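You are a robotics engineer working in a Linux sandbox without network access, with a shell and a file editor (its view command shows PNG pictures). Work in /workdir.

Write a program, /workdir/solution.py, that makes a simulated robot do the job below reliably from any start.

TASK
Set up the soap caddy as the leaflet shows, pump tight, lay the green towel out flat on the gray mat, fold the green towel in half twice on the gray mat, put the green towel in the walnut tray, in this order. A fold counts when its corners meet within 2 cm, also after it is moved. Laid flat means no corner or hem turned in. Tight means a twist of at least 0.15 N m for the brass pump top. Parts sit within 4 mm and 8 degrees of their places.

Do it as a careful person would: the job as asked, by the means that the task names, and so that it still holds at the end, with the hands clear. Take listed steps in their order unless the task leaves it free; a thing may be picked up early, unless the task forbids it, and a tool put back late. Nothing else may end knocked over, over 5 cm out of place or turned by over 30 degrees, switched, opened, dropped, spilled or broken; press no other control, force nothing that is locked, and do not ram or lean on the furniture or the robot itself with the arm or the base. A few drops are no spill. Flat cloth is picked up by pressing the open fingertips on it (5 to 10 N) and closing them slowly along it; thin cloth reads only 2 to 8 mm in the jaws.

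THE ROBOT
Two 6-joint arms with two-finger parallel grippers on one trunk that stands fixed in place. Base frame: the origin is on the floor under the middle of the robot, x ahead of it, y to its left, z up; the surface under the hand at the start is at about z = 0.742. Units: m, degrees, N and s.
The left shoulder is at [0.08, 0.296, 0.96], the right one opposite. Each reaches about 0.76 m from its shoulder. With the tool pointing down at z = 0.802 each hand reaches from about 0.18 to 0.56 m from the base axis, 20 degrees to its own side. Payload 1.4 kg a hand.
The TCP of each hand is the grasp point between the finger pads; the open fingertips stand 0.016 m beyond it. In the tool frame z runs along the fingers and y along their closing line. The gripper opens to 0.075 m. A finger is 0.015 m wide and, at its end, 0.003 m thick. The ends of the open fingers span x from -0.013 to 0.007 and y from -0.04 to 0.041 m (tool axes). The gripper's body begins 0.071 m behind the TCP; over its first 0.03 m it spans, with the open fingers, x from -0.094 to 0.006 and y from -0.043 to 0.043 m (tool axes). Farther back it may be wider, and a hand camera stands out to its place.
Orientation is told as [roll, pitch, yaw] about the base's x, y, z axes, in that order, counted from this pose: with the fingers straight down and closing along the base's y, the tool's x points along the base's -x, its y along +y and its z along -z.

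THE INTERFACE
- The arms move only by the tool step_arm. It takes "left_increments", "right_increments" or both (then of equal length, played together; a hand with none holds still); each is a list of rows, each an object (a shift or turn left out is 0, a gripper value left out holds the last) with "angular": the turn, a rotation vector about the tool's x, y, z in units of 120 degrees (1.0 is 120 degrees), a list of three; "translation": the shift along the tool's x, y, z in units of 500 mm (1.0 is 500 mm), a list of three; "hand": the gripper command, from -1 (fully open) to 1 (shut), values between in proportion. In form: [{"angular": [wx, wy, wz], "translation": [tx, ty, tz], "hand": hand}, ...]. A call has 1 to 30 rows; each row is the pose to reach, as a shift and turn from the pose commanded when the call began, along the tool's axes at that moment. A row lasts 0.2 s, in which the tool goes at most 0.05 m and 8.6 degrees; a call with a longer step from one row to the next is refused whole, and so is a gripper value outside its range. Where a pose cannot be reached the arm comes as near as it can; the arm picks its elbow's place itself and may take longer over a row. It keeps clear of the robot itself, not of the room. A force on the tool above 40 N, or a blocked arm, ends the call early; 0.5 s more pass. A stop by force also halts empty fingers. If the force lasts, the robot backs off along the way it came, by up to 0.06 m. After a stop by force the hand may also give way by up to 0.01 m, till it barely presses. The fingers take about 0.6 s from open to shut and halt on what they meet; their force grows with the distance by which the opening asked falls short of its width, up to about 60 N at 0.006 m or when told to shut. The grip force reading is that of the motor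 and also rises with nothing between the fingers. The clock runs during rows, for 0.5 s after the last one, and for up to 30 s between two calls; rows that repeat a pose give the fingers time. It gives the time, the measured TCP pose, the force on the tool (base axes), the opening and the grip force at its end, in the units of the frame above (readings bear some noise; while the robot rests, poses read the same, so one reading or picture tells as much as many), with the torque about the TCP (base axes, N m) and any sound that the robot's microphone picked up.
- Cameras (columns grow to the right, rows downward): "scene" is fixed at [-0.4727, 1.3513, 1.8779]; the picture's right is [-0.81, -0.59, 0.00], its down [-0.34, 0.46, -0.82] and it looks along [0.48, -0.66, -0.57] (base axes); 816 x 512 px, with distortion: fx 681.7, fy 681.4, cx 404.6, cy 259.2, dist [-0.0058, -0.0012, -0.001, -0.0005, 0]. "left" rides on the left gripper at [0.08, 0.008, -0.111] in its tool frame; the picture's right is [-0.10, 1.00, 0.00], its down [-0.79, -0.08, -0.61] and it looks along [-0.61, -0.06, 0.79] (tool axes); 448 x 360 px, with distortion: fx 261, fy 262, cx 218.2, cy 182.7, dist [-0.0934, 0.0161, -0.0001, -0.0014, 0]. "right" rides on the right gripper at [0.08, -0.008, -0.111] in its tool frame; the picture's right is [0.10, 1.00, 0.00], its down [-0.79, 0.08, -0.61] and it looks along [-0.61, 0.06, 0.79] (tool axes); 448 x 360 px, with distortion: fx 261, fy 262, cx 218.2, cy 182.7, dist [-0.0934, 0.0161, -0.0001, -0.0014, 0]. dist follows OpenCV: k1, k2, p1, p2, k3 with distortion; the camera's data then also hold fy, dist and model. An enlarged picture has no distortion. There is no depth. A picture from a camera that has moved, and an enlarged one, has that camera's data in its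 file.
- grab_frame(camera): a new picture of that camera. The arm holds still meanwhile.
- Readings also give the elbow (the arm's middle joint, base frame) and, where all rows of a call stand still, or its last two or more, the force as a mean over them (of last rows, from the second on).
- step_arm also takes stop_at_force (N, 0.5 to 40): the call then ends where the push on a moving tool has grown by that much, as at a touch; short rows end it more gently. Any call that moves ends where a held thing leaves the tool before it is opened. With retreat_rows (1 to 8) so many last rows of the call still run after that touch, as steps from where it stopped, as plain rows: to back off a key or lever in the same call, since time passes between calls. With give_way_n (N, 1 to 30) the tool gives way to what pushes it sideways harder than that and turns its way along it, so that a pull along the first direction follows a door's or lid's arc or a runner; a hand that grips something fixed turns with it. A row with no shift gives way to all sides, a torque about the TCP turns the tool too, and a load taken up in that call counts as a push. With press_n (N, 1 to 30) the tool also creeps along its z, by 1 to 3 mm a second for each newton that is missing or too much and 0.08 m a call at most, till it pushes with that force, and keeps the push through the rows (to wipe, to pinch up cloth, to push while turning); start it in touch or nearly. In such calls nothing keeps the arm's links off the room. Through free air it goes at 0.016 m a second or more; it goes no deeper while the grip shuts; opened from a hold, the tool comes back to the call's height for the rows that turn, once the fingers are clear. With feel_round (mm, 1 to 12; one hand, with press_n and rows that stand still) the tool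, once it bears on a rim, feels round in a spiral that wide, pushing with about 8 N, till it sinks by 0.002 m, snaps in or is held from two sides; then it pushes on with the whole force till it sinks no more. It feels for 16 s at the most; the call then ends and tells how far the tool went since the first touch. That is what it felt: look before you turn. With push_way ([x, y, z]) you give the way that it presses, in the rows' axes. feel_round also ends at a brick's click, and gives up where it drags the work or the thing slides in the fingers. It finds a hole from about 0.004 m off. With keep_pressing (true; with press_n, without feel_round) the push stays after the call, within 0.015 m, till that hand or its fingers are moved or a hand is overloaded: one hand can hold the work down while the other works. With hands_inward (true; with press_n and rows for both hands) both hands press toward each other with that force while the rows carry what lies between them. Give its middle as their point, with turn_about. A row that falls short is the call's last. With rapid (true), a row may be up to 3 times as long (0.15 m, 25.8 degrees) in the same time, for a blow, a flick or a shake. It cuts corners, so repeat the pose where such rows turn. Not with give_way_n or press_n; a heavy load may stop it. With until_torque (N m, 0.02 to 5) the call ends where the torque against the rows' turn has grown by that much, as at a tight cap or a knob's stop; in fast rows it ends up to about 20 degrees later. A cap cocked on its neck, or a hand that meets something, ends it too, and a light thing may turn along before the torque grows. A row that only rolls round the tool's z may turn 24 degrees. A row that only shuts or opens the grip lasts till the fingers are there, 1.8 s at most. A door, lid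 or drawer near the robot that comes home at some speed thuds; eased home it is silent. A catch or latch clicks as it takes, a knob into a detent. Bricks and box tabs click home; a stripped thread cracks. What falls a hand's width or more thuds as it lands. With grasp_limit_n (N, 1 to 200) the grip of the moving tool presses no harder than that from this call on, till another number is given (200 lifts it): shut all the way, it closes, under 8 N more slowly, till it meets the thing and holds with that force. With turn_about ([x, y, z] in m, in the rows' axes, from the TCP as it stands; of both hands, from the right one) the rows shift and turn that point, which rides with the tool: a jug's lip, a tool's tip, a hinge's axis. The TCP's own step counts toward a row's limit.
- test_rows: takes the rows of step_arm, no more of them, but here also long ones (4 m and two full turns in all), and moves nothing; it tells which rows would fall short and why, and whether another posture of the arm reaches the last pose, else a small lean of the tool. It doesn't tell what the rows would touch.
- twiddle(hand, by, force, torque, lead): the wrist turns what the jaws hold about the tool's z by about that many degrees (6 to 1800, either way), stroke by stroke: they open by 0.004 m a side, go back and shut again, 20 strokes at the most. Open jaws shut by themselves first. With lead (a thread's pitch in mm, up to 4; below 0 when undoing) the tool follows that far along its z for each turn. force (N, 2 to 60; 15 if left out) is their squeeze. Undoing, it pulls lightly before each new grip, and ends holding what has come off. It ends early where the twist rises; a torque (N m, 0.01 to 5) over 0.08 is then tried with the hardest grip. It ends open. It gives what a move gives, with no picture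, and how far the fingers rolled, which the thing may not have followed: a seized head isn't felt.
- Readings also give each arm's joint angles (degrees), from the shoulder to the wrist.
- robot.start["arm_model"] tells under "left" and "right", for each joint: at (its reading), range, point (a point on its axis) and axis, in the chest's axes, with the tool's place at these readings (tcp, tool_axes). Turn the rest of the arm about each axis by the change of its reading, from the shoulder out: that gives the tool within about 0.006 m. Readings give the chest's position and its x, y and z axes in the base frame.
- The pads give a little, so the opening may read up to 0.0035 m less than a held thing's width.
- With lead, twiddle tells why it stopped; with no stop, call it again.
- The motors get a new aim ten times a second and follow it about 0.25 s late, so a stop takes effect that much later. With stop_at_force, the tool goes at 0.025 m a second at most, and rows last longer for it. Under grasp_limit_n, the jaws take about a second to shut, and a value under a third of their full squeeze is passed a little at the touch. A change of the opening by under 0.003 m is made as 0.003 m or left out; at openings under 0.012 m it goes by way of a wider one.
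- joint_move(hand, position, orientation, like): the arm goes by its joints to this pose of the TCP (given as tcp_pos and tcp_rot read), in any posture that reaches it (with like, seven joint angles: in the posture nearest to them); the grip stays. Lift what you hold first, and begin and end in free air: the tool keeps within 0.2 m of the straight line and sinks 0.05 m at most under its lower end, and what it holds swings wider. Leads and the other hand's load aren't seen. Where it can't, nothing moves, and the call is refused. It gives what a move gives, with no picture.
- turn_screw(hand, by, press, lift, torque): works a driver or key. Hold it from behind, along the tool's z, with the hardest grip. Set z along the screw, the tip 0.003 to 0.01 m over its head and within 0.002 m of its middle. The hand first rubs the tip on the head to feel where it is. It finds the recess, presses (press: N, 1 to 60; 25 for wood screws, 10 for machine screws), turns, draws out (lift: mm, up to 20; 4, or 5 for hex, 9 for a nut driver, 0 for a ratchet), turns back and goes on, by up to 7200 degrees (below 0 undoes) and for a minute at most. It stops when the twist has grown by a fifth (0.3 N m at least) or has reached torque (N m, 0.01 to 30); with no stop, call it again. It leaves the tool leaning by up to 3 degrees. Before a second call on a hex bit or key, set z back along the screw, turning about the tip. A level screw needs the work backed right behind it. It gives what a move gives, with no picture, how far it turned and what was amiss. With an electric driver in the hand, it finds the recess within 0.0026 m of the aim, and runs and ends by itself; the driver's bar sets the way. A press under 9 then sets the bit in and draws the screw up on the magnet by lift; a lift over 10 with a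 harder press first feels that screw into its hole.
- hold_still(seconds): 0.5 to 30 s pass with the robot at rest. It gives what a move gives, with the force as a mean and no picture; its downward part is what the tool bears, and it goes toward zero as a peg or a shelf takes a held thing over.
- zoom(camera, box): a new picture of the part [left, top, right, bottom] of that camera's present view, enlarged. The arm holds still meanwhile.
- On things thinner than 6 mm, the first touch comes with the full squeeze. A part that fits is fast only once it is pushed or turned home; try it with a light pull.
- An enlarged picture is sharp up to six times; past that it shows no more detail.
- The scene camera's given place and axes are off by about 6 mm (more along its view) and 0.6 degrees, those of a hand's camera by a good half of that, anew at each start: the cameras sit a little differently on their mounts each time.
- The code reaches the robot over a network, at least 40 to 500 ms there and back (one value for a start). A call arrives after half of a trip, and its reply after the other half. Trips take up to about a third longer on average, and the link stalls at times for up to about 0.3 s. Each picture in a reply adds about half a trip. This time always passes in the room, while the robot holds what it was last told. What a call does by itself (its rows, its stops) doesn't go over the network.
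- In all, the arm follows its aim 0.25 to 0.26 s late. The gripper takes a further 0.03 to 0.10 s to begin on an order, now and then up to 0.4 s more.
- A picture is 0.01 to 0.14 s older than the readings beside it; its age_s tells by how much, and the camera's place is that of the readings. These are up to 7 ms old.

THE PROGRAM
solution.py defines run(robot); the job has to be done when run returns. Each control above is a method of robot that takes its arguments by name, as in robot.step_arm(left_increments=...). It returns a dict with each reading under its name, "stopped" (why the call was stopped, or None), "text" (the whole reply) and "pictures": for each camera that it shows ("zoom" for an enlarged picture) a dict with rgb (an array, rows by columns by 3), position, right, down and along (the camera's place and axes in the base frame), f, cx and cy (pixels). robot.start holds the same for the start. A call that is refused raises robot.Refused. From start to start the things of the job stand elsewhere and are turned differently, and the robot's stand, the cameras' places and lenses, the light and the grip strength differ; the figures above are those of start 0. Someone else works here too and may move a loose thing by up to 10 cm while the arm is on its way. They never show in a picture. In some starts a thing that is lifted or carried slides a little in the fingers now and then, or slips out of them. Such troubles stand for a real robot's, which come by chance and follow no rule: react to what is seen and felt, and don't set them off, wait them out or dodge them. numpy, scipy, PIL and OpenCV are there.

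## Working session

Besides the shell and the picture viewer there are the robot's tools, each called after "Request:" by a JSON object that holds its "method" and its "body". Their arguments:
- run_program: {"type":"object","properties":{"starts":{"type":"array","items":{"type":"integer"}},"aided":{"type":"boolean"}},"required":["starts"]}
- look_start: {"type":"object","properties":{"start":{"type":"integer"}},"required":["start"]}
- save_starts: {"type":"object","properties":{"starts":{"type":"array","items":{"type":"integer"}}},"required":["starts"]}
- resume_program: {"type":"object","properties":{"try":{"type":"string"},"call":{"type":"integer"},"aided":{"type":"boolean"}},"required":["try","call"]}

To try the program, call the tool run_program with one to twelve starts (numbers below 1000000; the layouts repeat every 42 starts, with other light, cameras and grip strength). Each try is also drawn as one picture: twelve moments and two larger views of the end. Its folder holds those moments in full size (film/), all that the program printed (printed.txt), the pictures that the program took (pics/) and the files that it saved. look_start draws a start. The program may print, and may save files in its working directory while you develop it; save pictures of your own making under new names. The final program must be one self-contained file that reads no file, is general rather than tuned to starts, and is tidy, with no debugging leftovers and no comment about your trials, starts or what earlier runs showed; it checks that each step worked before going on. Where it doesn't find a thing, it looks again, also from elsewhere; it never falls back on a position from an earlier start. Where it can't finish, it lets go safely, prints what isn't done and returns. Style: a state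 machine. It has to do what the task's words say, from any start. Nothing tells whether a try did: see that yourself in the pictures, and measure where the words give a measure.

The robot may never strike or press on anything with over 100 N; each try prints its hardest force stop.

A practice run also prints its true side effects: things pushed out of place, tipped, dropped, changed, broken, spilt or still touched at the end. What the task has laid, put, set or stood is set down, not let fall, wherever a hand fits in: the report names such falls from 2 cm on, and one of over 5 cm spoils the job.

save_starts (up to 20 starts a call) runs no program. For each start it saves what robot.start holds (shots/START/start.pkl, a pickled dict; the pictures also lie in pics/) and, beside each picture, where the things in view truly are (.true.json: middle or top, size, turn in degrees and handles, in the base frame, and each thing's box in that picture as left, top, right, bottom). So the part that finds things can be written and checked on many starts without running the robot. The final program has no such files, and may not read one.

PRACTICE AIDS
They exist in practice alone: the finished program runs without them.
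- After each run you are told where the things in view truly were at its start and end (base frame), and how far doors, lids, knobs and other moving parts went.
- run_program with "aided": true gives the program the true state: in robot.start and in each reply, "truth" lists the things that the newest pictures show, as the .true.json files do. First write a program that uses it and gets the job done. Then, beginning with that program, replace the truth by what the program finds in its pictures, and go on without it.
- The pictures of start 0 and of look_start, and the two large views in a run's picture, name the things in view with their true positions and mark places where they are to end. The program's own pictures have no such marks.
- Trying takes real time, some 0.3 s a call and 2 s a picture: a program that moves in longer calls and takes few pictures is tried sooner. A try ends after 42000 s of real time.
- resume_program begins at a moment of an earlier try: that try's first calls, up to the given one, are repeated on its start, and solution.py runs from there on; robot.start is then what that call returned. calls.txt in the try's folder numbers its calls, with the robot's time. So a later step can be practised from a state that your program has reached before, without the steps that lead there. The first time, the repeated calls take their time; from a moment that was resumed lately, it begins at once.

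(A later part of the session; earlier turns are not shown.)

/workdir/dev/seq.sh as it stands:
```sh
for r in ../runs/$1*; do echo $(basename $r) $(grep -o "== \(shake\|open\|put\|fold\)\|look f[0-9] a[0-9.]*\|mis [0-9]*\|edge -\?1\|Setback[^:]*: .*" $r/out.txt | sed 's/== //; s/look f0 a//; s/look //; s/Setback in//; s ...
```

```bash
cd /workdir/dev; cut -c1-420 ../runs/082_start454/out.txt | head -30; for s in 420 427 441 422 436; do grep -h -A4 LEAN ../runs/082_start$s/out.txt | grep "LEAN\|grip" | cut -c1-110; grep -h Setback ../runs/082_start$s/out.txt | sed 's/.*Setback/Setback/'; done
```

```text
== find the things call 0 t=0 cpu=0
== seat the bottle call 35 t=54 cpu=27
confirm bottle 0.55 0.68 [ 3.4 -1.  -3.7] [ 1.2 -2.7  3.5  3.6]
LEAN bottle 7.261554732981461 5
confirm bottle 0.62 [-0.9  0.6  0.  -4.3]
confirm bottle 0.58 [-0.4  0.1  0.   0.9]
 grip 0.054Setback in "seat the bottle": the jaws missed the bottle
== set down call 47 t=95 cpu=30
== let go call 47 t=95 cpu=30
== seat the bottle call 49 t=98 cpu=30
confirm bottle 0.25 0.41 [ -0.6 -34.   -1.5] [-4.4 -4.   0.  41.5]
lost bottle
confirm bottle 0.68 0.68 [ 4.1 -5.  -5.8] [ -2.3  -0.4   0.1 -12.4]
plan bottle 0.0 50 True
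confirm bottle 0.7 [ 0.5  1.7  0.1 -0.8]
confirm bottle 0.69 [-0.3  0.2  0.  -3.8]
 grip 0.0499 SLID 0.12 H 0.46 [  7.2 -28.3 566.9]   [74] stopped in row 5 (left hand): the held thing left the tool; the commanded pose is now the measured one
Setback in "seat the bottle": the bottle slipped out of the jaws
== set down call 74 t=133 cpu=33
== let go call 74 t=133 cpu=33
== seat the bottle call 76 t=137 cpu=33
confirm bottle 0.1 0.16 [   5.7 -364.1  -41.6] [ 0.1 -2.9  0.  -2.4]
lost bottle
confirm bottle 0.18 0.22 [ -2.3 154.8  14.2] [ 3.5 -0.9 -0.   5.5]
lost bottle
confirm bottle 0.19 0.19 [  -2.8   56.5 -222.2] [  1.7  -0.1  -0.  -14.2]
lost bottle
confirm bottle 0.19 0.2 [  -1.6  126.6 -102.4] [ -0.8   0.6   0.  -15. ]
lost bottle
Setback in "seat the bottle": the bottle could not be made out
LEAN bottle 5.0301223358956655 1
 grip 0.0543 H 0.15 [ 0.1 -0.1  1.4] SLID 0.21 H 0.37 [  2.6  -1.6 -68. ] r28confirm bottle 0.37 0.66 [1.1 6.6
LEAN candle 0.001658009794620035 4
 grip 0.041 H 0.63 [ 0.8 -0.4  1.9] H 0.68 [ 0.2 -0.1  2.1] r21confirm candle 0.79 0.79 [ 1.1 -2.4 -2. ] [-1.1
LEAN dish 5.294744871111295 4
 grip 0.056Setback in "seat the dish": the jaws missed the dish
LEAN soap 5.082782625098796 1
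 grip 0.0394Setback in "seat the soap": the jaws missed the soap
Setback in "seat the dish": the jaws missed the dish
Setback in "seat the soap": the jaws missed the soap
LEAN bottle 7.276877855043352 0
 grip 0.0556Setback in "seat the bottle": the jaws missed the bottle
LEAN candle 0.007619632209617436 0
 grip 0.0409 H 0.55 [0.3 0.  1. ] H 0.57 [0.  0.1 3.4] r20confirm candle 0.81 0.81 [ 0.9 -1.5 -2.2] [-4.4  0.7
LEAN dish 21.715957829368364 3
 grip 0.0567 H 0.41 [ -0.3   0.  -20. ] H 0.38 [ 0.1  0.  -2.9] r8confirm dish 0.54 0.57 [   1.6 -134.2 -212.3
LEAN soap 7.276226684043571 0
 grip 0.0416Setback in "seat the soap": the jaws missed the soap
Setback in "seat the bottle": the jaws missed the bottle
Setback in "seat the soap": the jaws missed the soap
LEAN bottle 5.8869092965271665 4
 grip 0.0512Setback in "seat the bottle": the jaws missed the bottle
LEAN candle 0.0012182975625331966 1
 grip 0.0412 H 0.66 [0.6 0.  5.9] H 0.65 [0.1 0.  5.2] r23confirm candle 0.82 0.82 [ 1.1 -0.7  1.4] [-1.4  0.7
LEAN dish 5.032279454189349 4
 grip 0.0559Setback in "seat the dish": the jaws missed the dish
LEAN soap 5.030644670809595 1
 grip 0.0417Setback in "seat the soap": the jaws missed the soap
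Setback in "seat the bottle": the jaws missed the bottle
Setback in "seat the candle": no clear way for the left arm
Setback in "set down": the candle slipped out of the jaws
Setback in "seat the dish": the jaws missed the dish
Setback in "seat the soap": the jaws missed the soap
LEAN bottle 2.9514300991478684 3
 grip 0.0518 H 0.43 [-0.5 -0.3 -2.2] H 0.42 [ -0.3  -0.4 -13.4] r28confirm bottle 0.8 0.79 [-0.7 -2.1  7.4] [ 
LEAN candle 0.002682742011130485 3
 grip 0.041 H 0.56 [ 0.4 -0.3  2.1] H 0.6 [ 0.1 -0.3 -6.2] r23confirm candle 0.8 0.8 [ 1.2 -0.2 -0.9] [-0.6  0
LEAN dish 2.821964807744185 3
 grip 0.0557 H 0.2 [-0.4 -0.3 -1.3] H 0.21 [-0.4 -0.4  8.5] r5confirm dish 0.28 0.44 [  1.3 335.9  20.3] [ 0.9
LEAN soap 2.8067853724536502 3
 grip 0.04 H 0.1 [-0.6 -0.5  0. ] SLID 0.11 H 0.26 [  7.9  -6.8 209.9] r5confirm soap 0.36 0.41 [  2.1 154.1 -
LEAN bottle 7.263627540570764 0
 grip 0.053Setback in "seat the bottle": the jaws missed the bottle
LEAN candle 0.05552406428064303 0
 grip 0.041 H 0.54 [ 0.1 -0.2  7.3] H 0.66 [0.1 0.  3.1] r22confirm candle 0.79 0.79 [ 1.4 -1.3  0.4] [-2.  -0
LEAN dish 20.856553611106364 3
 grip 0.0558 H 0.13 [-0.7 -0.2  0.9] H 0.13 [0.2 0.  3.3] r9confirm dish 0.24 0.43 [  -1.7 -124.6 -138.9] [ 4.
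LEAN soap 7.42424260820485 5
 grip 0.0394Setback in "seat the soap": the jaws missed the soap
Setback in "seat the bottle": the jaws missed the bottle
Setback in "seat the dish": the dish has moved
Setback in "seat the soap": the jaws missed the soap
```

```bash
cd /workdir/dev; cut -c1-300 ../runs/081_start454/out.txt | head -14; sed -n '/^class Fit/,/^def attitudes/p' src/30_vision.py; sed -n '/^def calibrate/,$p' src/30_vision.py | head -50
```

```text
== find the things call 0 t=0 cpu=0
== seat the bottle call 35 t=55 cpu=28
confirm bottle 0.66 0.65 [ 1.8 -9.3  1.6] [ 0.1 -1.2  0.1  6.4]
LEAN bottle 6.441803052259422 0
confirm bottle 0.7 [ 0.9 -1.5  0.   4.1]
confirm bottle 0.69 [ 0.5 -0.4  0.   2.5]
 grip 0.0562Setback in "seat the bottle": the jaws missed the bottle
== set down call 50 t=99 cpu=29
== let go call 50 t=99 cpu=29
== seat the bottle call 52 t=102 cpu=29
confirm bottle 0.52 0.7 [  1.6 -10.7   3.5] [-1.5 -0.6  1.6 -0. ]
plan bottle 0.0 0.0 True
confirm bottle 0.68 [ 1.2 -1.5  0.   1.7]
confirm bottle 0.68 [ -1.3   0.9   0.  -10.5]
class Fit:
    """Least squares that brings the things' edges onto those in the pictures.

    It varies the poses of the loose things (a dict of their firmness), each picture's own small
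    joint errors unless the cameras count as known, and the calibration of the given rigs.
    """

    def __init__(self, views, loose, fixed, scenery, rigs=(), known_cameras=False):
        self.views, self.loose, self.scenery = views, loose, scenery
        self.things = list(loose) + list(fixed)
        self.rigs, self.slack_views = list(rigs), [] if known_cameras else views
        self.first_pose = {thing: thing.pose for thing in loose}
        self.columns, self.size = {}, 0
        for owner in [*self.rigs, *self.slack_views, *loose]:
            count = len(Rig.SPREAD) if owner in self.rigs else 6
            self.columns[owner] = np.arange(self.size, self.size + count)
            self.size += count
        self.tips = []
        for rig in self.rigs:
            whole = [view for view in views if view.rig is rig and view.focal < 300]
            self.tips += [(whole[0], *mark) for mark in fingertip_marks(whole)]

    def run(self, reaches=(5, 3, 2)):
        for reach in reaches:
            marks = [(view, thing, *view.edge_marks(thing, reach, others(self.scenery, thing))[:3])
                     for view in self.views for thing in self.things]
            self.solve([mark for mark in marks if len(mark[2]) > 5], max(0.6, reach / 4))

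    def solve(self, marks, tolerance, rounds=3):
        for _ in range(rounds):
            self.matrix, self.slope = np.zeros((self.size, self.size)), np.zeros(self.size)
            self.add_priors()
            for view, thing, points, pixels, outwards in marks:
                self.add_marks(view, thing, apply(thing.pose, points), pixels, outwards, tolerance)
            for view, tip, pixel in self.tips:
                self.add_marks(view, None, apply(view.tool, [tip, tip]), np.array([pixel, pixel]), np.eye(2), 20)
            self.take_step(-np.linalg.solve(self.matrix, self.slope))

    def add(self, columns, matrix, slope):
        self.matrix[np.ix_(columns, columns)] += matrix
        self.slope[columns] += slope

    def add_priors(self):
        for rig in self.rigs:
            self.add(self.columns[rig], rig.firmness(), rig.firmness() @ rig.values)
        for view in self.slack_views:
            self.add(self.columns[view], np.diag(View.SLACK ** -2), view.slack / View.SLACK ** 2)
        for thing, firm in self.loose.items():
            self.add(self.columns[thing], firm, firm @ np.concatenate(between(self.first_pose[thing], thing.pose)))

    def add_marks(self, view, thing, places, pixels, outwards, tolerance):
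        """Adds edge marks of a thing or, without one, marks of the hand's own fingers."""
        local = view.local(places)
        miss = ((view.project(places) - pixels) * outwards).sum(-1)
        pull = np.hstack([outwards, -(outwards * local[:, :2]).sum(-1, keepdims=True) / local[:, 2:]])
        pull *= view.focal / local[:, 2:]
        world_pull = pull @ view.camera[:3, :3].T
        by_joint = -np.einsum('njk,nk->nj', np.cross(view.axes, places[:, None] - view.pivots), world_pull)
        by_joint *= thing is not None
        blocks = {view: by_joint, view.rig: np.hstack([by_joint @ view.basis, -pull, -np.cross(local, pull)])}
        if thing in self.loose:
            blocks[thing] = np.hstack([world_pull, np.cross(places - thing.pose[:3, 3], world_pull)])
        owners = [owner for owner in blocks if owner in self.columns]
        if owners:
            slopes = np.hstack([blocks[owner] for owner in owners])
            weight = (1 if thing else 6) / (1 + (miss / tolerance) ** 2)
            self.add(np.concatenate([self.columns[owner] for owner in owners]),
                     slopes.T * weight @ slopes, slopes.T * weight @ miss)

    def take_step(self, step):
        for rig in self.rigs:
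            rig.values = rig.values + step[self.columns[rig]]
        for view in self.slack_views:
            view.slack = view.slack + step[self.columns[view]]
            view.update()
        for thing in self.loose:
            thing.pose = nudged(thing.pose, *step[self.columns[thing]].reshape(2, 3))


def scan(views, thing, middles, yaws, solids):
    """The best pose of a large thing that stands within 0.08 of any of the middles, and its evidence."""
    rough = [view.coarse() for view in views]
    poses = raised(turn('z', yaws), TABLE)
    tries = [best_pose(rough, thing, shift(middle * [1, 1, 0]) @ poses, solids, 0.08, 0.01) for middle in middles]
    finer = turn('z', np.arange(-2, 3) * 2 * DEG)
    tries = [best_pose(views, thing, pose @ finer, solids, 0.009, 0.003) for pose, _ in ranked(tries)[:3]]
    return ranked(tries + [(None, 0.0)])[0]


def calibrate(rig, views, anchors, loose):
    """First calibration of an arm, from the things that show in its still unsure pictures.

    The anchors are sought in each picture by itself; those among them that are loose may move too.
    """
    marks = []
    for view, thing in itertools.product(views, anchors):
        yaws = bearing(thing.pose[:3, 0]) + np.arange(-12, 13, 6) * DEG
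        pose, score = scan([view], thing, [thing.centre()], yaws, ROBOT_BODY)
        if score > 0.35:
            places, outwards, _ = view.outline(thing, pose, 20)
            seen = view.shows(places)
            marks.append((view, thing, apply(inverse(pose), places[seen]), view.project(places[seen]), outwards[seen]))
    if len(marks) < 4:
        raise Setback(f'the {rig.side} camera found too little to calibrate on')
    fit = Fit(views, {thing: UNSURE for thing in loose}, [t for t in anchors if t not in loose], anchors, [rig])
    for tolerance in (20, 5, 2):
        fit.solve(marks, tolerance)
    for view in views:
        view.free = view.beside_gripper()
    fit.run((6, 4, 2))


def attitudes(thing, tumbled):
def calibrate(rig, views, anchors, loose):
    """First calibration of an arm, from the things that show in its still unsure pictures.

    The anchors are sought in each picture by itself; those among them that are loose may move too.
    """
    marks = []
    for view, thing in itertools.product(views, anchors):
        yaws = bearing(thing.pose[:3, 0]) + np.arange(-12, 13, 6) * DEG
        pose, score = scan([view], thing, [thing.centre()], yaws, ROBOT_BODY)
        if score > 0.35:
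            places, outwards, _ = view.outline(thing, pose, 20)
            seen = view.shows(places)
            marks.append((view, thing, apply(inverse(pose), places[seen]), view.project(places[seen]), outwards[seen]))
    if len(marks) < 4:
        raise Setback(f'the {rig.side} camera found too little to calibrate on')
    fit = Fit(views, {thing: UNSURE for thing in loose}, [t for t in anchors if t not in loose], anchors, [rig])
    for tolerance in (20, 5, 2):
        fit.solve(marks, tolerance)
    for view in views:
        view.free = view.beside_gripper()
    fit.run((6, 4, 2))


def attitudes(thing, tumbled):
    """The ways in which a thing may rest, each with the turns about the upright that tell it apart."""
    flat, quarter = np.eye(4), np.pi / 2
    if thing.name == 'pump':
        return [(turn('y', 101 * DEG) @ turn('z', roll * DEG), np.arange(0, 360, 12)) for roll in (79, 281)]
    half_turn = np.arange(0, 180, 9)
    usual = {'bottle': half_turn[:10], 'stand': half_turn[:10], 'candle': [0],
             'caddy': np.arange(0, 360, 6)}.get(thing.name, half_turn)
    fallen = {'bottle': [turn('y', quarter)], 'candle': [turn('y', quarter)],
              'soap': [turn('y', quarter)], 'dish': [turn('y', quarter), turn('y', np.pi)]}
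    return [(flat, usual)] + [(attitude, half_turn) for attitude in fallen.get(thing.name, []) if tumbled]


def seek(views, thing, scenery, area, floor=TABLE, tumbled=False):
    """Looks for a thing that rests on a floor between two corners; gives its pose and the evidence."""
    solids = others(scenery, thing)
    size = np.ptp(thing.points, axis=0)
    heights = {'pump': [0.015], 'bottle': [0.07] + [0.04] * tumbled}.get(thing.name, [0.9 * size[2]])
    width = 0.03 if thing.name == 'pump' else size[:2].mean()
    spots = [spot for height in heights
             for spot in Chart(*area, floor + height, 0.004).patches(views, thing.colour, width, 3, solids)]
    best, model = (None, 0.0), copy.copy(thing)
    for spot in spots:
        near = sorted((v for v in views if v.shows(spot[None], solids)[0]), key=lambda v: norm(v.eye - spot) / v.focal)
        for attitude, yaws in attitudes(thing, tumbled) if near else ():
            rest = thing.resting(attitude, floor)
            if thing.name == 'pump':
```

```bash
cd /workdir; ls dev | head -150; wc -l dev/src/*
```

```text
a.png
a_.py
b.png
bad_bottle.pkl
bad_soap.pkl
build.py
c10.py
c11.py
c12.py
c4.py
c5.py
c6.pkl
c6.py
c6_2.pkl
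c6_21.pkl
c7.py
c8.py
c9.py
cal1.py
cal2.py
cal3.py
cal_006_start0.pkl
col.py
cr.py
dry.py
e1.py
ed.py
f0.py
f0b.py
f0c.py
f1.py
f1b.py
f1c.py
f2.py
f3.py
f4.py
f5.py
final_067.py
final_078.py
fits.py
flat.py
fric.py
g1.py
g10.png
g10.py
g11.png
g11.py
g12.png
g12.py
g13.png
g13.py
g2.py
g3.py
g30.png
g31.png
g32.png
g33.png
g4.py
g5.py
g6.py
g7.py
g8.py
g9.py
geo.py
h1.py
h2.py
h3.py
h4.py
h5.py
h6.py
h7.py
h8.py
held.py
layouts.pkl
lg.py
lib0.py
lq.py
mk.sh
mont.py
o1.py
o2.py
o3.py
o4.py
o5.py
o6.py
o7.py
o8.py
ov.py
pk.py
pk2.py
pl.py
pp.py
pv.py
r1.py
r2.py
r3.py
r4.py
r4a.txt
r4b.txt
r5.py
r6.py
rec.py
rect.py
replay.py
res.sh
rj.py
rv.py
seq.sh
sheet.py
sheet0.png
sheet12.png
sheet18.png
sheet6.png
sol.py
sol_024.py
src
src_052
src_053
src_056
src_057
src_058
src_059
src_060
src_063
src_064
src_066
src_067
src_077
src_078
stops.py
sv.py
t_a.py
t_b.py
t_c.py
t_caddy.py
t_cal.py
t_carry.py
t_f2.py
t_job.py
t_lean.py
t_p41.py
t_parts.py
t_settle.py
t_sweep.py
t_towel.py
t_twice.py
table.py
tc.py
tq.py
tq2.py
   236 dev/src/10_geometry.py
   246 dev/src/20_things.py
   473 dev/src/30_vision.py
   316 dev/src/40_motion.py
   226 dev/src/50_scout.py
   401 dev/src/60_parts.py
   313 dev/src/70_cloth.py
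   287 dev/src/80_towel.py
   191 dev/src/90_job.py
  2689 total
```

```bash
cd /workdir/dev; cat src/60_parts.py
```

```text
# ---------------------------------------------------------------- handling the parts

PAD = np.array([-0.001, 0.0, 0.009])
IDLE_TORQUE, TIGHT = 0.1, 0.295
LIGHT_PUSH = 3.0
SPOUT = np.array([[0.018, 0, 0.04], [0.024, 0, 0.04], [0.03, 0, 0.04], [0.032, 0, 0.035]])
HOLDS = {'bottle': [(range(0, 360, 90), 0.050, (0.050, 0.062))],
         'candle': [(range(0, 360, 30), 0.042, (0.030, 0.040))],
         'dish': [((90, 270), 0.056, (0.015, 0.017, 0.019))],
         'soap': [((90, 270), 0.040, (0.018, 0.020, 0.022)), ((0, 180), 0.060, (0.018, 0.020, 0.022))],
         'pump': [(range(0, 360, 12), 0.030, (0.010, 0.014))]}
SEATS = {'bottle': ('caddy', BOTTLE_POCKET, 0.014, 90),
         'pump': ('bottle', (BOTTLE_HEIGHT + TUBE_LENGTH) * UP, BOTTLE_HEIGHT + TUBE_LENGTH - THREAD_START, 15),
         'candle': ('caddy', CANDLE_POCKET, 0.008, 30),
         'dish': ('caddy', DISH_POCKET, 0.006, 180),
         'soap': ('dish', 0.018 * UP, 0.010, 180)}


def spout_room(grips, widths):
    """How far the pump's spout stays from the fingers, for tool poses in the pump's frame."""
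    x, y, z = np.moveaxis(apply(inverse(grips), SPOUT), -1, 0)
    inside = np.asarray(widths)[..., None] / 2 + 0.001 - np.abs(y)
    return np.max([x - 0.006, z - FINGERTIP, (z - x - 0.024) * 0.7, inside], 0).min(-1) - 0.003


def shortfall(value, least, plenty):
    """A cost that is nothing at plenty, rises to 4 toward the least, and is endless below it."""
    return np.where(value < least, np.inf, 4 * np.clip((plenty - value) / (plenty - least), 0, 1) ** 2)


class Grips:
    """The ways to hold a part: tool poses in its own frame, widths between the jaws, and costs.

    The pump's collar can also be taken by its two ends, which serves to fetch it from a tight place.
    """

    def __init__(self, thing):
        kinds, self.has_sides = [], not thing.own_solids[0].is_round
        for yaws, width, heights in HOLDS[thing.name]:
            offsets = (0, -0.012, 0.012) if thing.name == 'dish' else (0,)
            yaw, tilt, height, offset = grid(np.array(yaws) * DEG, np.arange(-150, 151, 6) * DEG, heights, offsets)
            poses = hand_pose(np.stack([0 * offset, offset, height], -1), yaw, tilt) @ shift(-PAD)
            costs = (height - heights[0]) / np.ptp(heights) + 30 * np.abs(offset) + (width > 0.058)
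            kinds.append((poses, np.full(len(poses), width), costs))
        if thing.name == 'pump':
            ends = np.array([hand_pose(0.01 * UP, np.arange(0, 360, 10) * DEG, 0, way * np.pi / 2) for way in (-1, 1)])
            kinds.append((np.vstack(ends) @ shift([0, 0, -FINGERTIP - 0.005]), np.full(72, 0.02), np.full(72, 2.0)))
        self.poses, self.widths, self.costs = (np.concatenate(column) for column in zip(*kinds))
        if thing.name == 'pump':
            self.costs += shortfall(spout_room(self.poses, self.widths), 0.001, 0.008)

    def askew(self):
        """These grips turned off square with the part's sides: less firm, but they fit where the others do not."""
        skews = np.array([[-26], [-18], [-10], [10], [18], [26]]) * DEG
        slants = np.abs(skews) * self.has_sides
        widths = self.widths / np.cos(slants) + 0.018 * np.tan(slants)
        costs = np.where(widths < OPEN - 0.008, self.costs + 8 * slants, np.inf)
        poses = np.vstack(turn('z', skews) @ self.poses)
        return SimpleNamespace(poses=poses, widths=widths.ravel(), costs=costs.ravel())


class Seat:
    """Where a part belongs in another thing: the poses that count, how deep it goes in, and how deep past a rim."""

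    def __init__(self, things, name):
        base, mouth, self.depth, period = SEATS[name]
        self.part, self.base = things[name], things[base]
        self.rim = self.depth - TUBE_LENGTH * (name == 'pump')
        self.own_poses = shift(mouth - self.depth * UP) @ turn('z', np.arange(0, 360, period) * DEG)

    def poses(self):
        return self.base.pose @ self.own_poses

    def is_near(self):
        return self.part.pose is not None and norm(self.part.pose[:3, 3] - self.poses()[0, :3, 3]) < 0.015

    def is_entered(self):
        """Whether the part is the pump and has its tube in the bottle."""
        return self.rim < self.depth and self.is_near()

    def assume_filled(self, number):
        self.part.base, self.part.pose_on_base = self.base, self.own_poses[number]
        self.part.pose = self.poses()[number]

    def is_filled(self):
        """Whether the part, as last seen, sits in its seat. If so it goes with its base from now on.

        A part that was felt to go all the way into a pocket cannot be far aside, whatever the pictures say.
        """
        part = self.part
        pose = min(self.poses(), key=lambda pose: norm(between(pose, part.pose)[1]))
        offset, vector = between(pose, part.pose)
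        if part.name == 'pump':
            offset[2] -= np.clip(offset[2], THREAD_END - THREAD_START, 0)
        if part.name in ('pump', 'candle'):
            vector[2] = 0
        aside = 0.007 if part.base and part.name != 'pump' else 0.003
        filled = norm(offset[:2]) < aside and abs(offset[2]) < 0.003 and norm(vector) < 4 * DEG
        if part.base: print(' filled', filled, offset * 1e3, vector / DEG)  # DEV
        if filled and part.name != 'pump':
            part.pose = nudged(pose, np.clip(offset, -0.0005, 0.0005), np.clip(vector, -DEG, DEG) * UP)
        part.base, part.pose_on_base = self.base if filled else None, inverse(self.base.pose) @ part.pose
        return filled


class Fitter:
    """Takes up the parts with the left hand and puts them in their seats."""

    def __init__(self, body, scout):
        self.body, self.scout, self.arm, self.things = body, scout, body.left, body.things

    def effort(self, thing, pose, grips):
        """For each grip, the cost of holding the thing so at this pose, and of coming down to it."""
        arm, costs = self.arm, np.full(len(grips.costs), np.inf)
        tools = pose @ grips.poses
        some = np.nonzero(np.isfinite(grips.costs) & (tools[:, 2, 2] < -0.15) & (np.abs(tools[:, 2, 1]) < 0.4))[0]
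        joints = np.stack([arm.solve(raised(tools[some], height)) for height in (0, 0.025, 0.06)], 1)
        reach = shortfall(leeway(joints).min(1), 2 * DEG, 10 * DEG) / 2
        obstacles = self.body.obstacles(arm, thing)
        for width in np.unique(grips.widths):
            these = np.isfinite(reach) & (grips.widths[some] == width)
            room = arm.room(joints[these], obstacles, finger_points(width + 0.008)).min(1)
            slant = np.arccos(-tools[some[these], 2, 2].clip(-1, 1))
            costs[some[these]] = (reach[these] + shortfall(room, 0.0005, 0.008) + 0.6 * slant ** 2
                                  + 0.6 * joints[these, 0, 4] ** 2 + 0.1 * joints[these, 0, 5] ** 2)
        return costs

    def stopovers(self, thing):
        """Poses on the mat in which a part can be put down, to be taken up with another grip."""
        attitude = turn('x', np.pi / 2 * (thing.pose[2, 2] < -0.5))
        if thing.name == 'pump':
            attitude = max((lying for lying, _ in attitudes(thing, True)), key=lambda a: a[2] @ thing.pose[2])
        spots = apply(self.things['mat'].pose, [(0, y, 0.03) for y in (0.07, -0.06)])
        spots[:, 0] += np.clip(0.36 - spots[:, 0], -0.08, 0.08)
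        spot = spots[gap(spots[:, None], 0.0, self.body.solids(thing), 0.08).argmax()]
        return shift(spot * [1, 1, 0]) @ turn('z', np.arange(0, 360, 15) * DEG) @ thing.resting(attitude, MAT_TOP)

    def plan_stopover(self, thing, grips, setting):
        """The cost, the grip's number and the pose of the best stopover, given each grip's cost at the end."""
        taking, plans = grips.costs + self.effort(thing, thing.pose, grips), []
        for pose in self.stopovers(thing):
            there = self.effort(thing, pose, grips)
            first, second = taking + there, grips.costs + there + setting
            plans.append((first.min() + second.min(), first.argmin(), pose))
        return min(plans, key=lambda plan: plan[0])

    def plan(self, seat):
        """The grip, its width, the number of the seat's pose to use, and the pose of a stopover if one is needed."""
        thing, grips = seat.part, Grips(seat.part)
        taking = grips.costs + self.effort(thing, thing.pose, grips)
        setting = np.array([self.effort(thing, pose, grips) + seat.is_entered() * 9 * norm(between(pose, thing.pose)[1])
                            for pose in seat.poses()])
        number, grip = np.unravel_index((taking + setting).argmin(), setting.shape)
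        cost, stopover = taking[grip] + setting[number, grip], None
        if not cost < taking.min() + setting.min() + 5:
            detour = self.plan_stopover(thing, grips, setting.min(0))
            if detour[0] + 1 < cost:
                cost, grip, stopover = detour
        if not np.isfinite(cost):
            grips = grips.askew()
            cost, grip, stopover = self.plan_stopover(thing, grips, 0.0)
        if not np.isfinite(cost):
            raise Setback(f'no way to take the {thing.name}')
        print('plan', thing.name, round(cost, 1), grip, stopover is None)  # DEV
        return grips.poses[grip], grips.widths[grip], number, stopover

    def take(self, thing, grip, width, lift=0.03):
        body, arm = self.body, self.arm
        descent = arm.solve(raised(thing.pose @ grip, np.array([0.004, 0.025])))
        rooms = {extra: arm.room(descent, body.obstacles(arm, thing), finger_points(width + extra)).min()
                 for extra in np.arange(0.008, min(0.031 if width > 0.025 else 0.011, OPEN - width), 0.002)}
        arm.opening = width + max(rooms, key=lambda extra: min(extra / 2, rooms[extra]) + extra / 100)
        body.travel(arm, raised(thing.pose @ grip, 0.06))
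        for height in (0.035, 0.0):
            views = [body.picture(arm, thing.centre(), 0.16)]
            if not self.scout.confirm(views, thing) and self.scout.is_gone(views, thing):
                raise Setback(f'the {thing.name} has moved')
            goal = raised(thing.pose @ grip, height)
            if not body.glide(arm, goal, pace=0.01):
                raise Setback(f'the hand met something over the {thing.name}')
            body.settle(arm, goal, 0.001, 2)
        body.set_jaws([arm], 0.0, 45 if thing.name == 'pump' else 25)
        print(' grip', arm.width, end='')  # DEV
        if not -0.005 < arm.width - width < 0.003:
            raise Setback(f'the jaws missed the {thing.name}')
        for seat in (Seat(self.things, name) for name in SEATS):
            if seat.base is thing and seat.is_near():
                seat.part.base, seat.part.pose_on_base = thing, inverse(thing.pose) @ seat.part.pose
                seat.part.pose = None
        arm.held, arm.grasp = thing, inverse(grip)
        arm.grasp[[0, 2], 3] += apply(inverse(arm.pose()), goal[:3, 3])[[0, 2]]
        body.rise(arm, lift)
        self.check_hold()

    def take_bearings(self, anchor):
        """Corrects where the hand is taken to be, by an anchor and the things that stand around it."""
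        arm, view = self.arm, self.body.picture(self.arm)
        poses = {thing: thing.pose for thing in self.scout.scenery
                 if thing.pose is not None and thing not in (anchor, arm.held) and thing.name != 'leaflet'}
        loose = dict.fromkeys(poses, firmness([0.001, 0.001, 0.0001, 0.001, 0.001, 0.01]))
        if anchor.base:
            loose[anchor.base] = firmness([0.0002, 0.0002, 0.0001, 0.001, 0.001, 0.002])
        Fit([view], loose, [anchor], self.scout.scenery).run((6, 3, 2))
        for thing, pose in poses.items():
            thing.pose = pose
        arm.slack = view.slack
        arm.carry_along()
        print(' B', round(evidence([view], anchor, anchor.pose, self.body.solids(anchor))[0], 2), round(norm(arm.slack) * 1e3), end='')  # DEV

    def check_hold(self):
        """Looks how the part sits in the jaws, in which it may have slid."""
        arm, thing = self.arm, self.arm.held
        if arm.width < 0.012:
            self.body.lose(arm)
        view, solids = self.body.picture(arm, thing.centre(), 0.13), self.body.solids(thing)
        spread = inverse(firmness([0.0004, 0.0002, 0.0004, 0.003, 0.01, 0.003], view.tool[:3, :3]))
        if thing.name == 'pump':
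            spread[3:, 3:] += np.outer(thing.pose[:3, 2], thing.pose[:3, 2]) * 0.05 ** 2
            self.scout.find_spout([view], 16)
        pose, score = self.scout.refit([view], thing, thing.pose, inverse(spread), (7, 4, 2))
        if score < 0.5:
            pad = view.tool @ shift(PAD)
            poses = pad @ turn('y', np.arange(-40, 41, 4) * DEG) @ inverse(pad) @ thing.pose
            slid = best_pose([view], thing, poses, solids, 0.024, 0.0015, view.tool[:3, (0, 2)].T)[0]
            slid, better = self.scout.refit([view], thing, slid, inverse(spread) / 10, (7, 4, 2))
            if better > score + 0.15:
                print(' SLID', round(score, 2), end='')  # DEV
                pose, score = slid, better
        print(' H', round(score, 2), np.concatenate(between(arm.grasp, inverse(view.tool) @ pose))[[0, 2, 4]] * 1e3, end='')  # DEV
        arm.grasp = inverse(view.tool) @ pose
        arm.carry_along()

    def bring(self, pose, settle=True):
        """Moves the held part straight to a pose, unless it has slid so far that the hand would not fit there."""
        arm, tool = self.arm, pose @ inverse(self.arm.grasp)
        room = arm.room(arm.solve(tool), self.body.obstacles(arm), finger_points(arm.width))
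        print(' r%.0f' % (room * 1e3), end='')  # DEV
        if room < (-0.002 if settle else -0.007):
            raise Setback(f'the {arm.held.name} has slid in the jaws')
        if not self.body.glide(arm, tool, pace=0.01 if settle else 0.004):
            raise Setback(f'the {arm.held.name} met something')
        if settle:
            self.body.settle(arm, tool)

    def insert(self, seat, goal):
        """Lowers the held part into its seat; where it stands on the rim, lifts it and tries a little aside."""
        arm, part = self.arm, seat.part
        if not seat.is_entered():
            self.body.travel(arm, raised(goal, seat.depth + 0.02) @ inverse(arm.grasp), pace=0.03)
            self.take_bearings(seat.base)
            self.check_hold()
            self.bring(raised(goal, seat.depth + 0.005))
        heights = []
        for count in range(16):
            aside, rim = shift(heading(2.4 * count) * 0.0004 * count ** 0.5) @ goal, max([seat.rim] + heights[-1:])
            self.bring(raised(aside, rim + 0.004))
            self.take_bearings(seat.base)
            self.check_hold()
            self.bring(raised(aside, rim + 0.003))
            self.bring(raised(aside, -0.003), settle=False)
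            on_rim = np.median([height for height in heights if height < 2.5 * seat.rim][-5:] or [0.0])
            heights.append(part.pose[2, 3] - goal[2, 3])
            print(' down', between(goal, part.pose)[0] * 1e3)  # DEV
            if heights[-1] < max(seat.rim - 0.001, on_rim) - 0.6 * seat.rim:
                return
        raise Setback(f'the {part.name} does not go in')

    def put_down(self, pose):
        arm, thing = self.arm, self.arm.held
        self.body.travel(arm, raised(pose, 0.025) @ inverse(arm.grasp), pace=0.03)
        self.check_hold()
        self.bring(raised(pose, -0.002), settle=False)
        self.let_go()
        thing.pose = pose

    def let_go(self):
        """Opens the jaws and lifts them; round an upright pump they open wide enough to pass its spout."""
        body, arm = self.body, self.arm
        wide = arm.held.name == 'pump' and arm.held.pose[2, 2] > 0.9
        arm.held = None
        body.set_jaws([arm], OPEN if wide else min(OPEN, arm.width + 0.01))
        body.rise(arm)

    def set_aside(self):
        """Puts down on the mat what the hand still holds."""
        arm, poses = self.arm, self.stopovers(self.arm.held)
        grip = SimpleNamespace(poses=inverse(arm.grasp)[None], widths=np.array([arm.width]), costs=np.zeros(1))
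        self.put_down(poses[np.argmin([self.effort(arm.held, pose, grip) for pose in poses])])

    def clear_the_way(self):
        """Fetches the pump to the mat first where the seated bottle would bar the way to it."""
        bottle, pump = self.things['bottle'], self.things['pump']
        if pump.pose is None or norm(pump.centre() - ARM_BASE['left']) > 0.6:
            self.scout.inspect(self.arm, pump)
            grips, costs = Grips(pump), []
            for bottle.pose in (Seat(self.things, 'bottle').poses()[0], bottle.pose):
                costs.append((grips.costs + self.effort(pump, pump.pose, grips)).min())
            if costs[0] > costs[1] + 2:
                _, grip, stopover = self.plan_stopover(pump, grips, 0.0)
                self.take(pump, grips.poses[grip], grips.widths[grip])
                self.put_down(stopover)

    def is_seated(self, name):
        self.scout.inspect(self.arm, self.things[name])
        return Seat(self.things, name).is_filled()

    def place(self, name):
        """Puts a part in its seat, by way of a stopover if need be, until it is seen to sit there."""
        seat = Seat(self.things, name)
        for _ in range(5):
            if self.is_seated(name):
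                return
            grip, width, number, stopover = self.plan(seat)
            self.take(seat.part, grip, width, 0.001 if seat.is_entered() else 0.03)
            if stopover is None:
                self.insert(seat, seat.poses()[number])
                self.let_go()
                seat.assume_filled(number)
            else:
                self.put_down(stopover)
        raise Setback(f'the {name} does not sit in its place')

    def plan_stroke(self):
        """Tool poses for the longest clockwise turn of the pump's collar, following the thread down.

        The fingertips keep well above the bottle's shoulder: rubbing on it would feel like a tight thread.
        """
        arm, pump = self.arm, self.things['pump']
        hold = pump.pose[:3, 3] + 0.012 * UP
        hold[2] = max(hold[2], pump.base.pose[2, 3] + BOTTLE_SHOULDER + 0.0185)
        yaws, best = arm.outward(hold) + np.arange(126, -127, -3) * DEG, []
        for tilt in np.arange(8, 29, 4) * DEG:
            poses = hand_pose(hold, yaws, tilt) @ shift(-PAD)
            joints = np.array([arm.solve(poses), arm.solve(raised(poses, 0.048))])
            room = arm.room(joints, self.body.obstacles(arm, pump, pump.base), finger_points(0.05))
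            free = (leeway(joints[0]) > DEG) & (leeway(joints[1], JOINT_RESERVE) > DEG) & (room > 0.008).all(0)
            for first in np.nonzero(spout_room(inverse(pump.pose) @ poses, 0.03) > 0.004)[0]:
                length = np.append(free[first:first + 66], False).argmin()
                if length > len(best) + 2:
                    best = poses[first:first + length]
        if len(best) < 10:
            raise Setback('no way to turn the pump')
        return raised(best, -np.arange(len(best)) * THREAD_PITCH * 3 / 360)

    def twist(self, stroke):
        """Turns the gripped pump along a stroke, in bits that shorten as it resists; tells whether it is tight.

        The thread sets the hand's height; the hand only keeps bearing on it lightly.
        """
        body, arm, pump = self.body, self.arm, self.things['pump']
        torque = IDLE_TORQUE
        while len(stroke):
            bit, stroke = np.split(stroke, [int(np.clip(2 + (TIGHT - torque) / 0.028, 2, 9))])
            sink = 0.001 * np.clip(1 - body.reply['left_contact_force'][2] / LIGHT_PUSH, -1, 1)
            bit, before = raised(bit, arm.pose()[2, 3] - sink - bit[0, 2, 3]), hand_yaw(arm)
            ran = body.follow({arm: bit}, twist=6 * DEG, until_torque=0.25)
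            angle, torque = wrap(before - hand_yaw(arm)), body.reply['left_wrist_torque'][2]
            pump.pose = nudged(pump.pose, -angle / (2 * np.pi) * THREAD_PITCH * UP, -angle * UP)
            pump.pose_on_base = inverse(pump.base.pose) @ pump.pose
            if torque > TIGHT or not ran:
                return torque > TIGHT or 'torque' in (body.reply['stopped'] or '')
        return False

    def poise_over_pump(self):
        """Brings the open hand over the pump; tells whether it shows in its place."""
        body, arm, pump = self.body, self.arm, self.things['pump']
        arm.opening = 0.046
        body.travel(arm, raised(self.plan_stroke()[0], 0.048))
        return self.scout.confirm([body.picture(arm, pump.centre(), 0.14)], pump)

    def stroke(self, squeeze):
        """Grips the pump from above and turns it; tells whether it is tight."""
        body, arm, stroke = self.body, self.arm, self.plan_stroke()
        body.travel(arm, raised(stroke[0], 0.048), margin=0.005)
        body.glide(arm, stroke[0], pace=0.012)
        body.settle(arm, stroke[0], 0.001)
        body.set_jaws([arm], 0.0, squeeze)
        tight = self.twist(stroke)
        body.set_jaws([arm], OPEN)
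        body.rise(arm)
        return tight

    def tighten(self):
        """Screws the pump down until it resists with the tight torque; tells whether it then sits low and straight.

        Where it resists but still looks a little high, it is tried again with a new grip.
        """
        highest = THREAD_END + 0.0004
        for count in range(14):
            in_place = self.poise_over_pump()
            tight = in_place and self.stroke(38 if count < 9 else 48)
            if tight or not in_place or count % 7 == 6:
                if not self.is_seated('pump'):
                    return False
                print('height', self.things['pump'].pose_on_base[2, 3])  # DEV
                if tight and self.things['pump'].pose_on_base[2, 3] < highest:
                    return True
                highest = min(highest + 0.0015 * tight, THREAD_END + 0.003)
        raise Setback('the pump is not tight')
```

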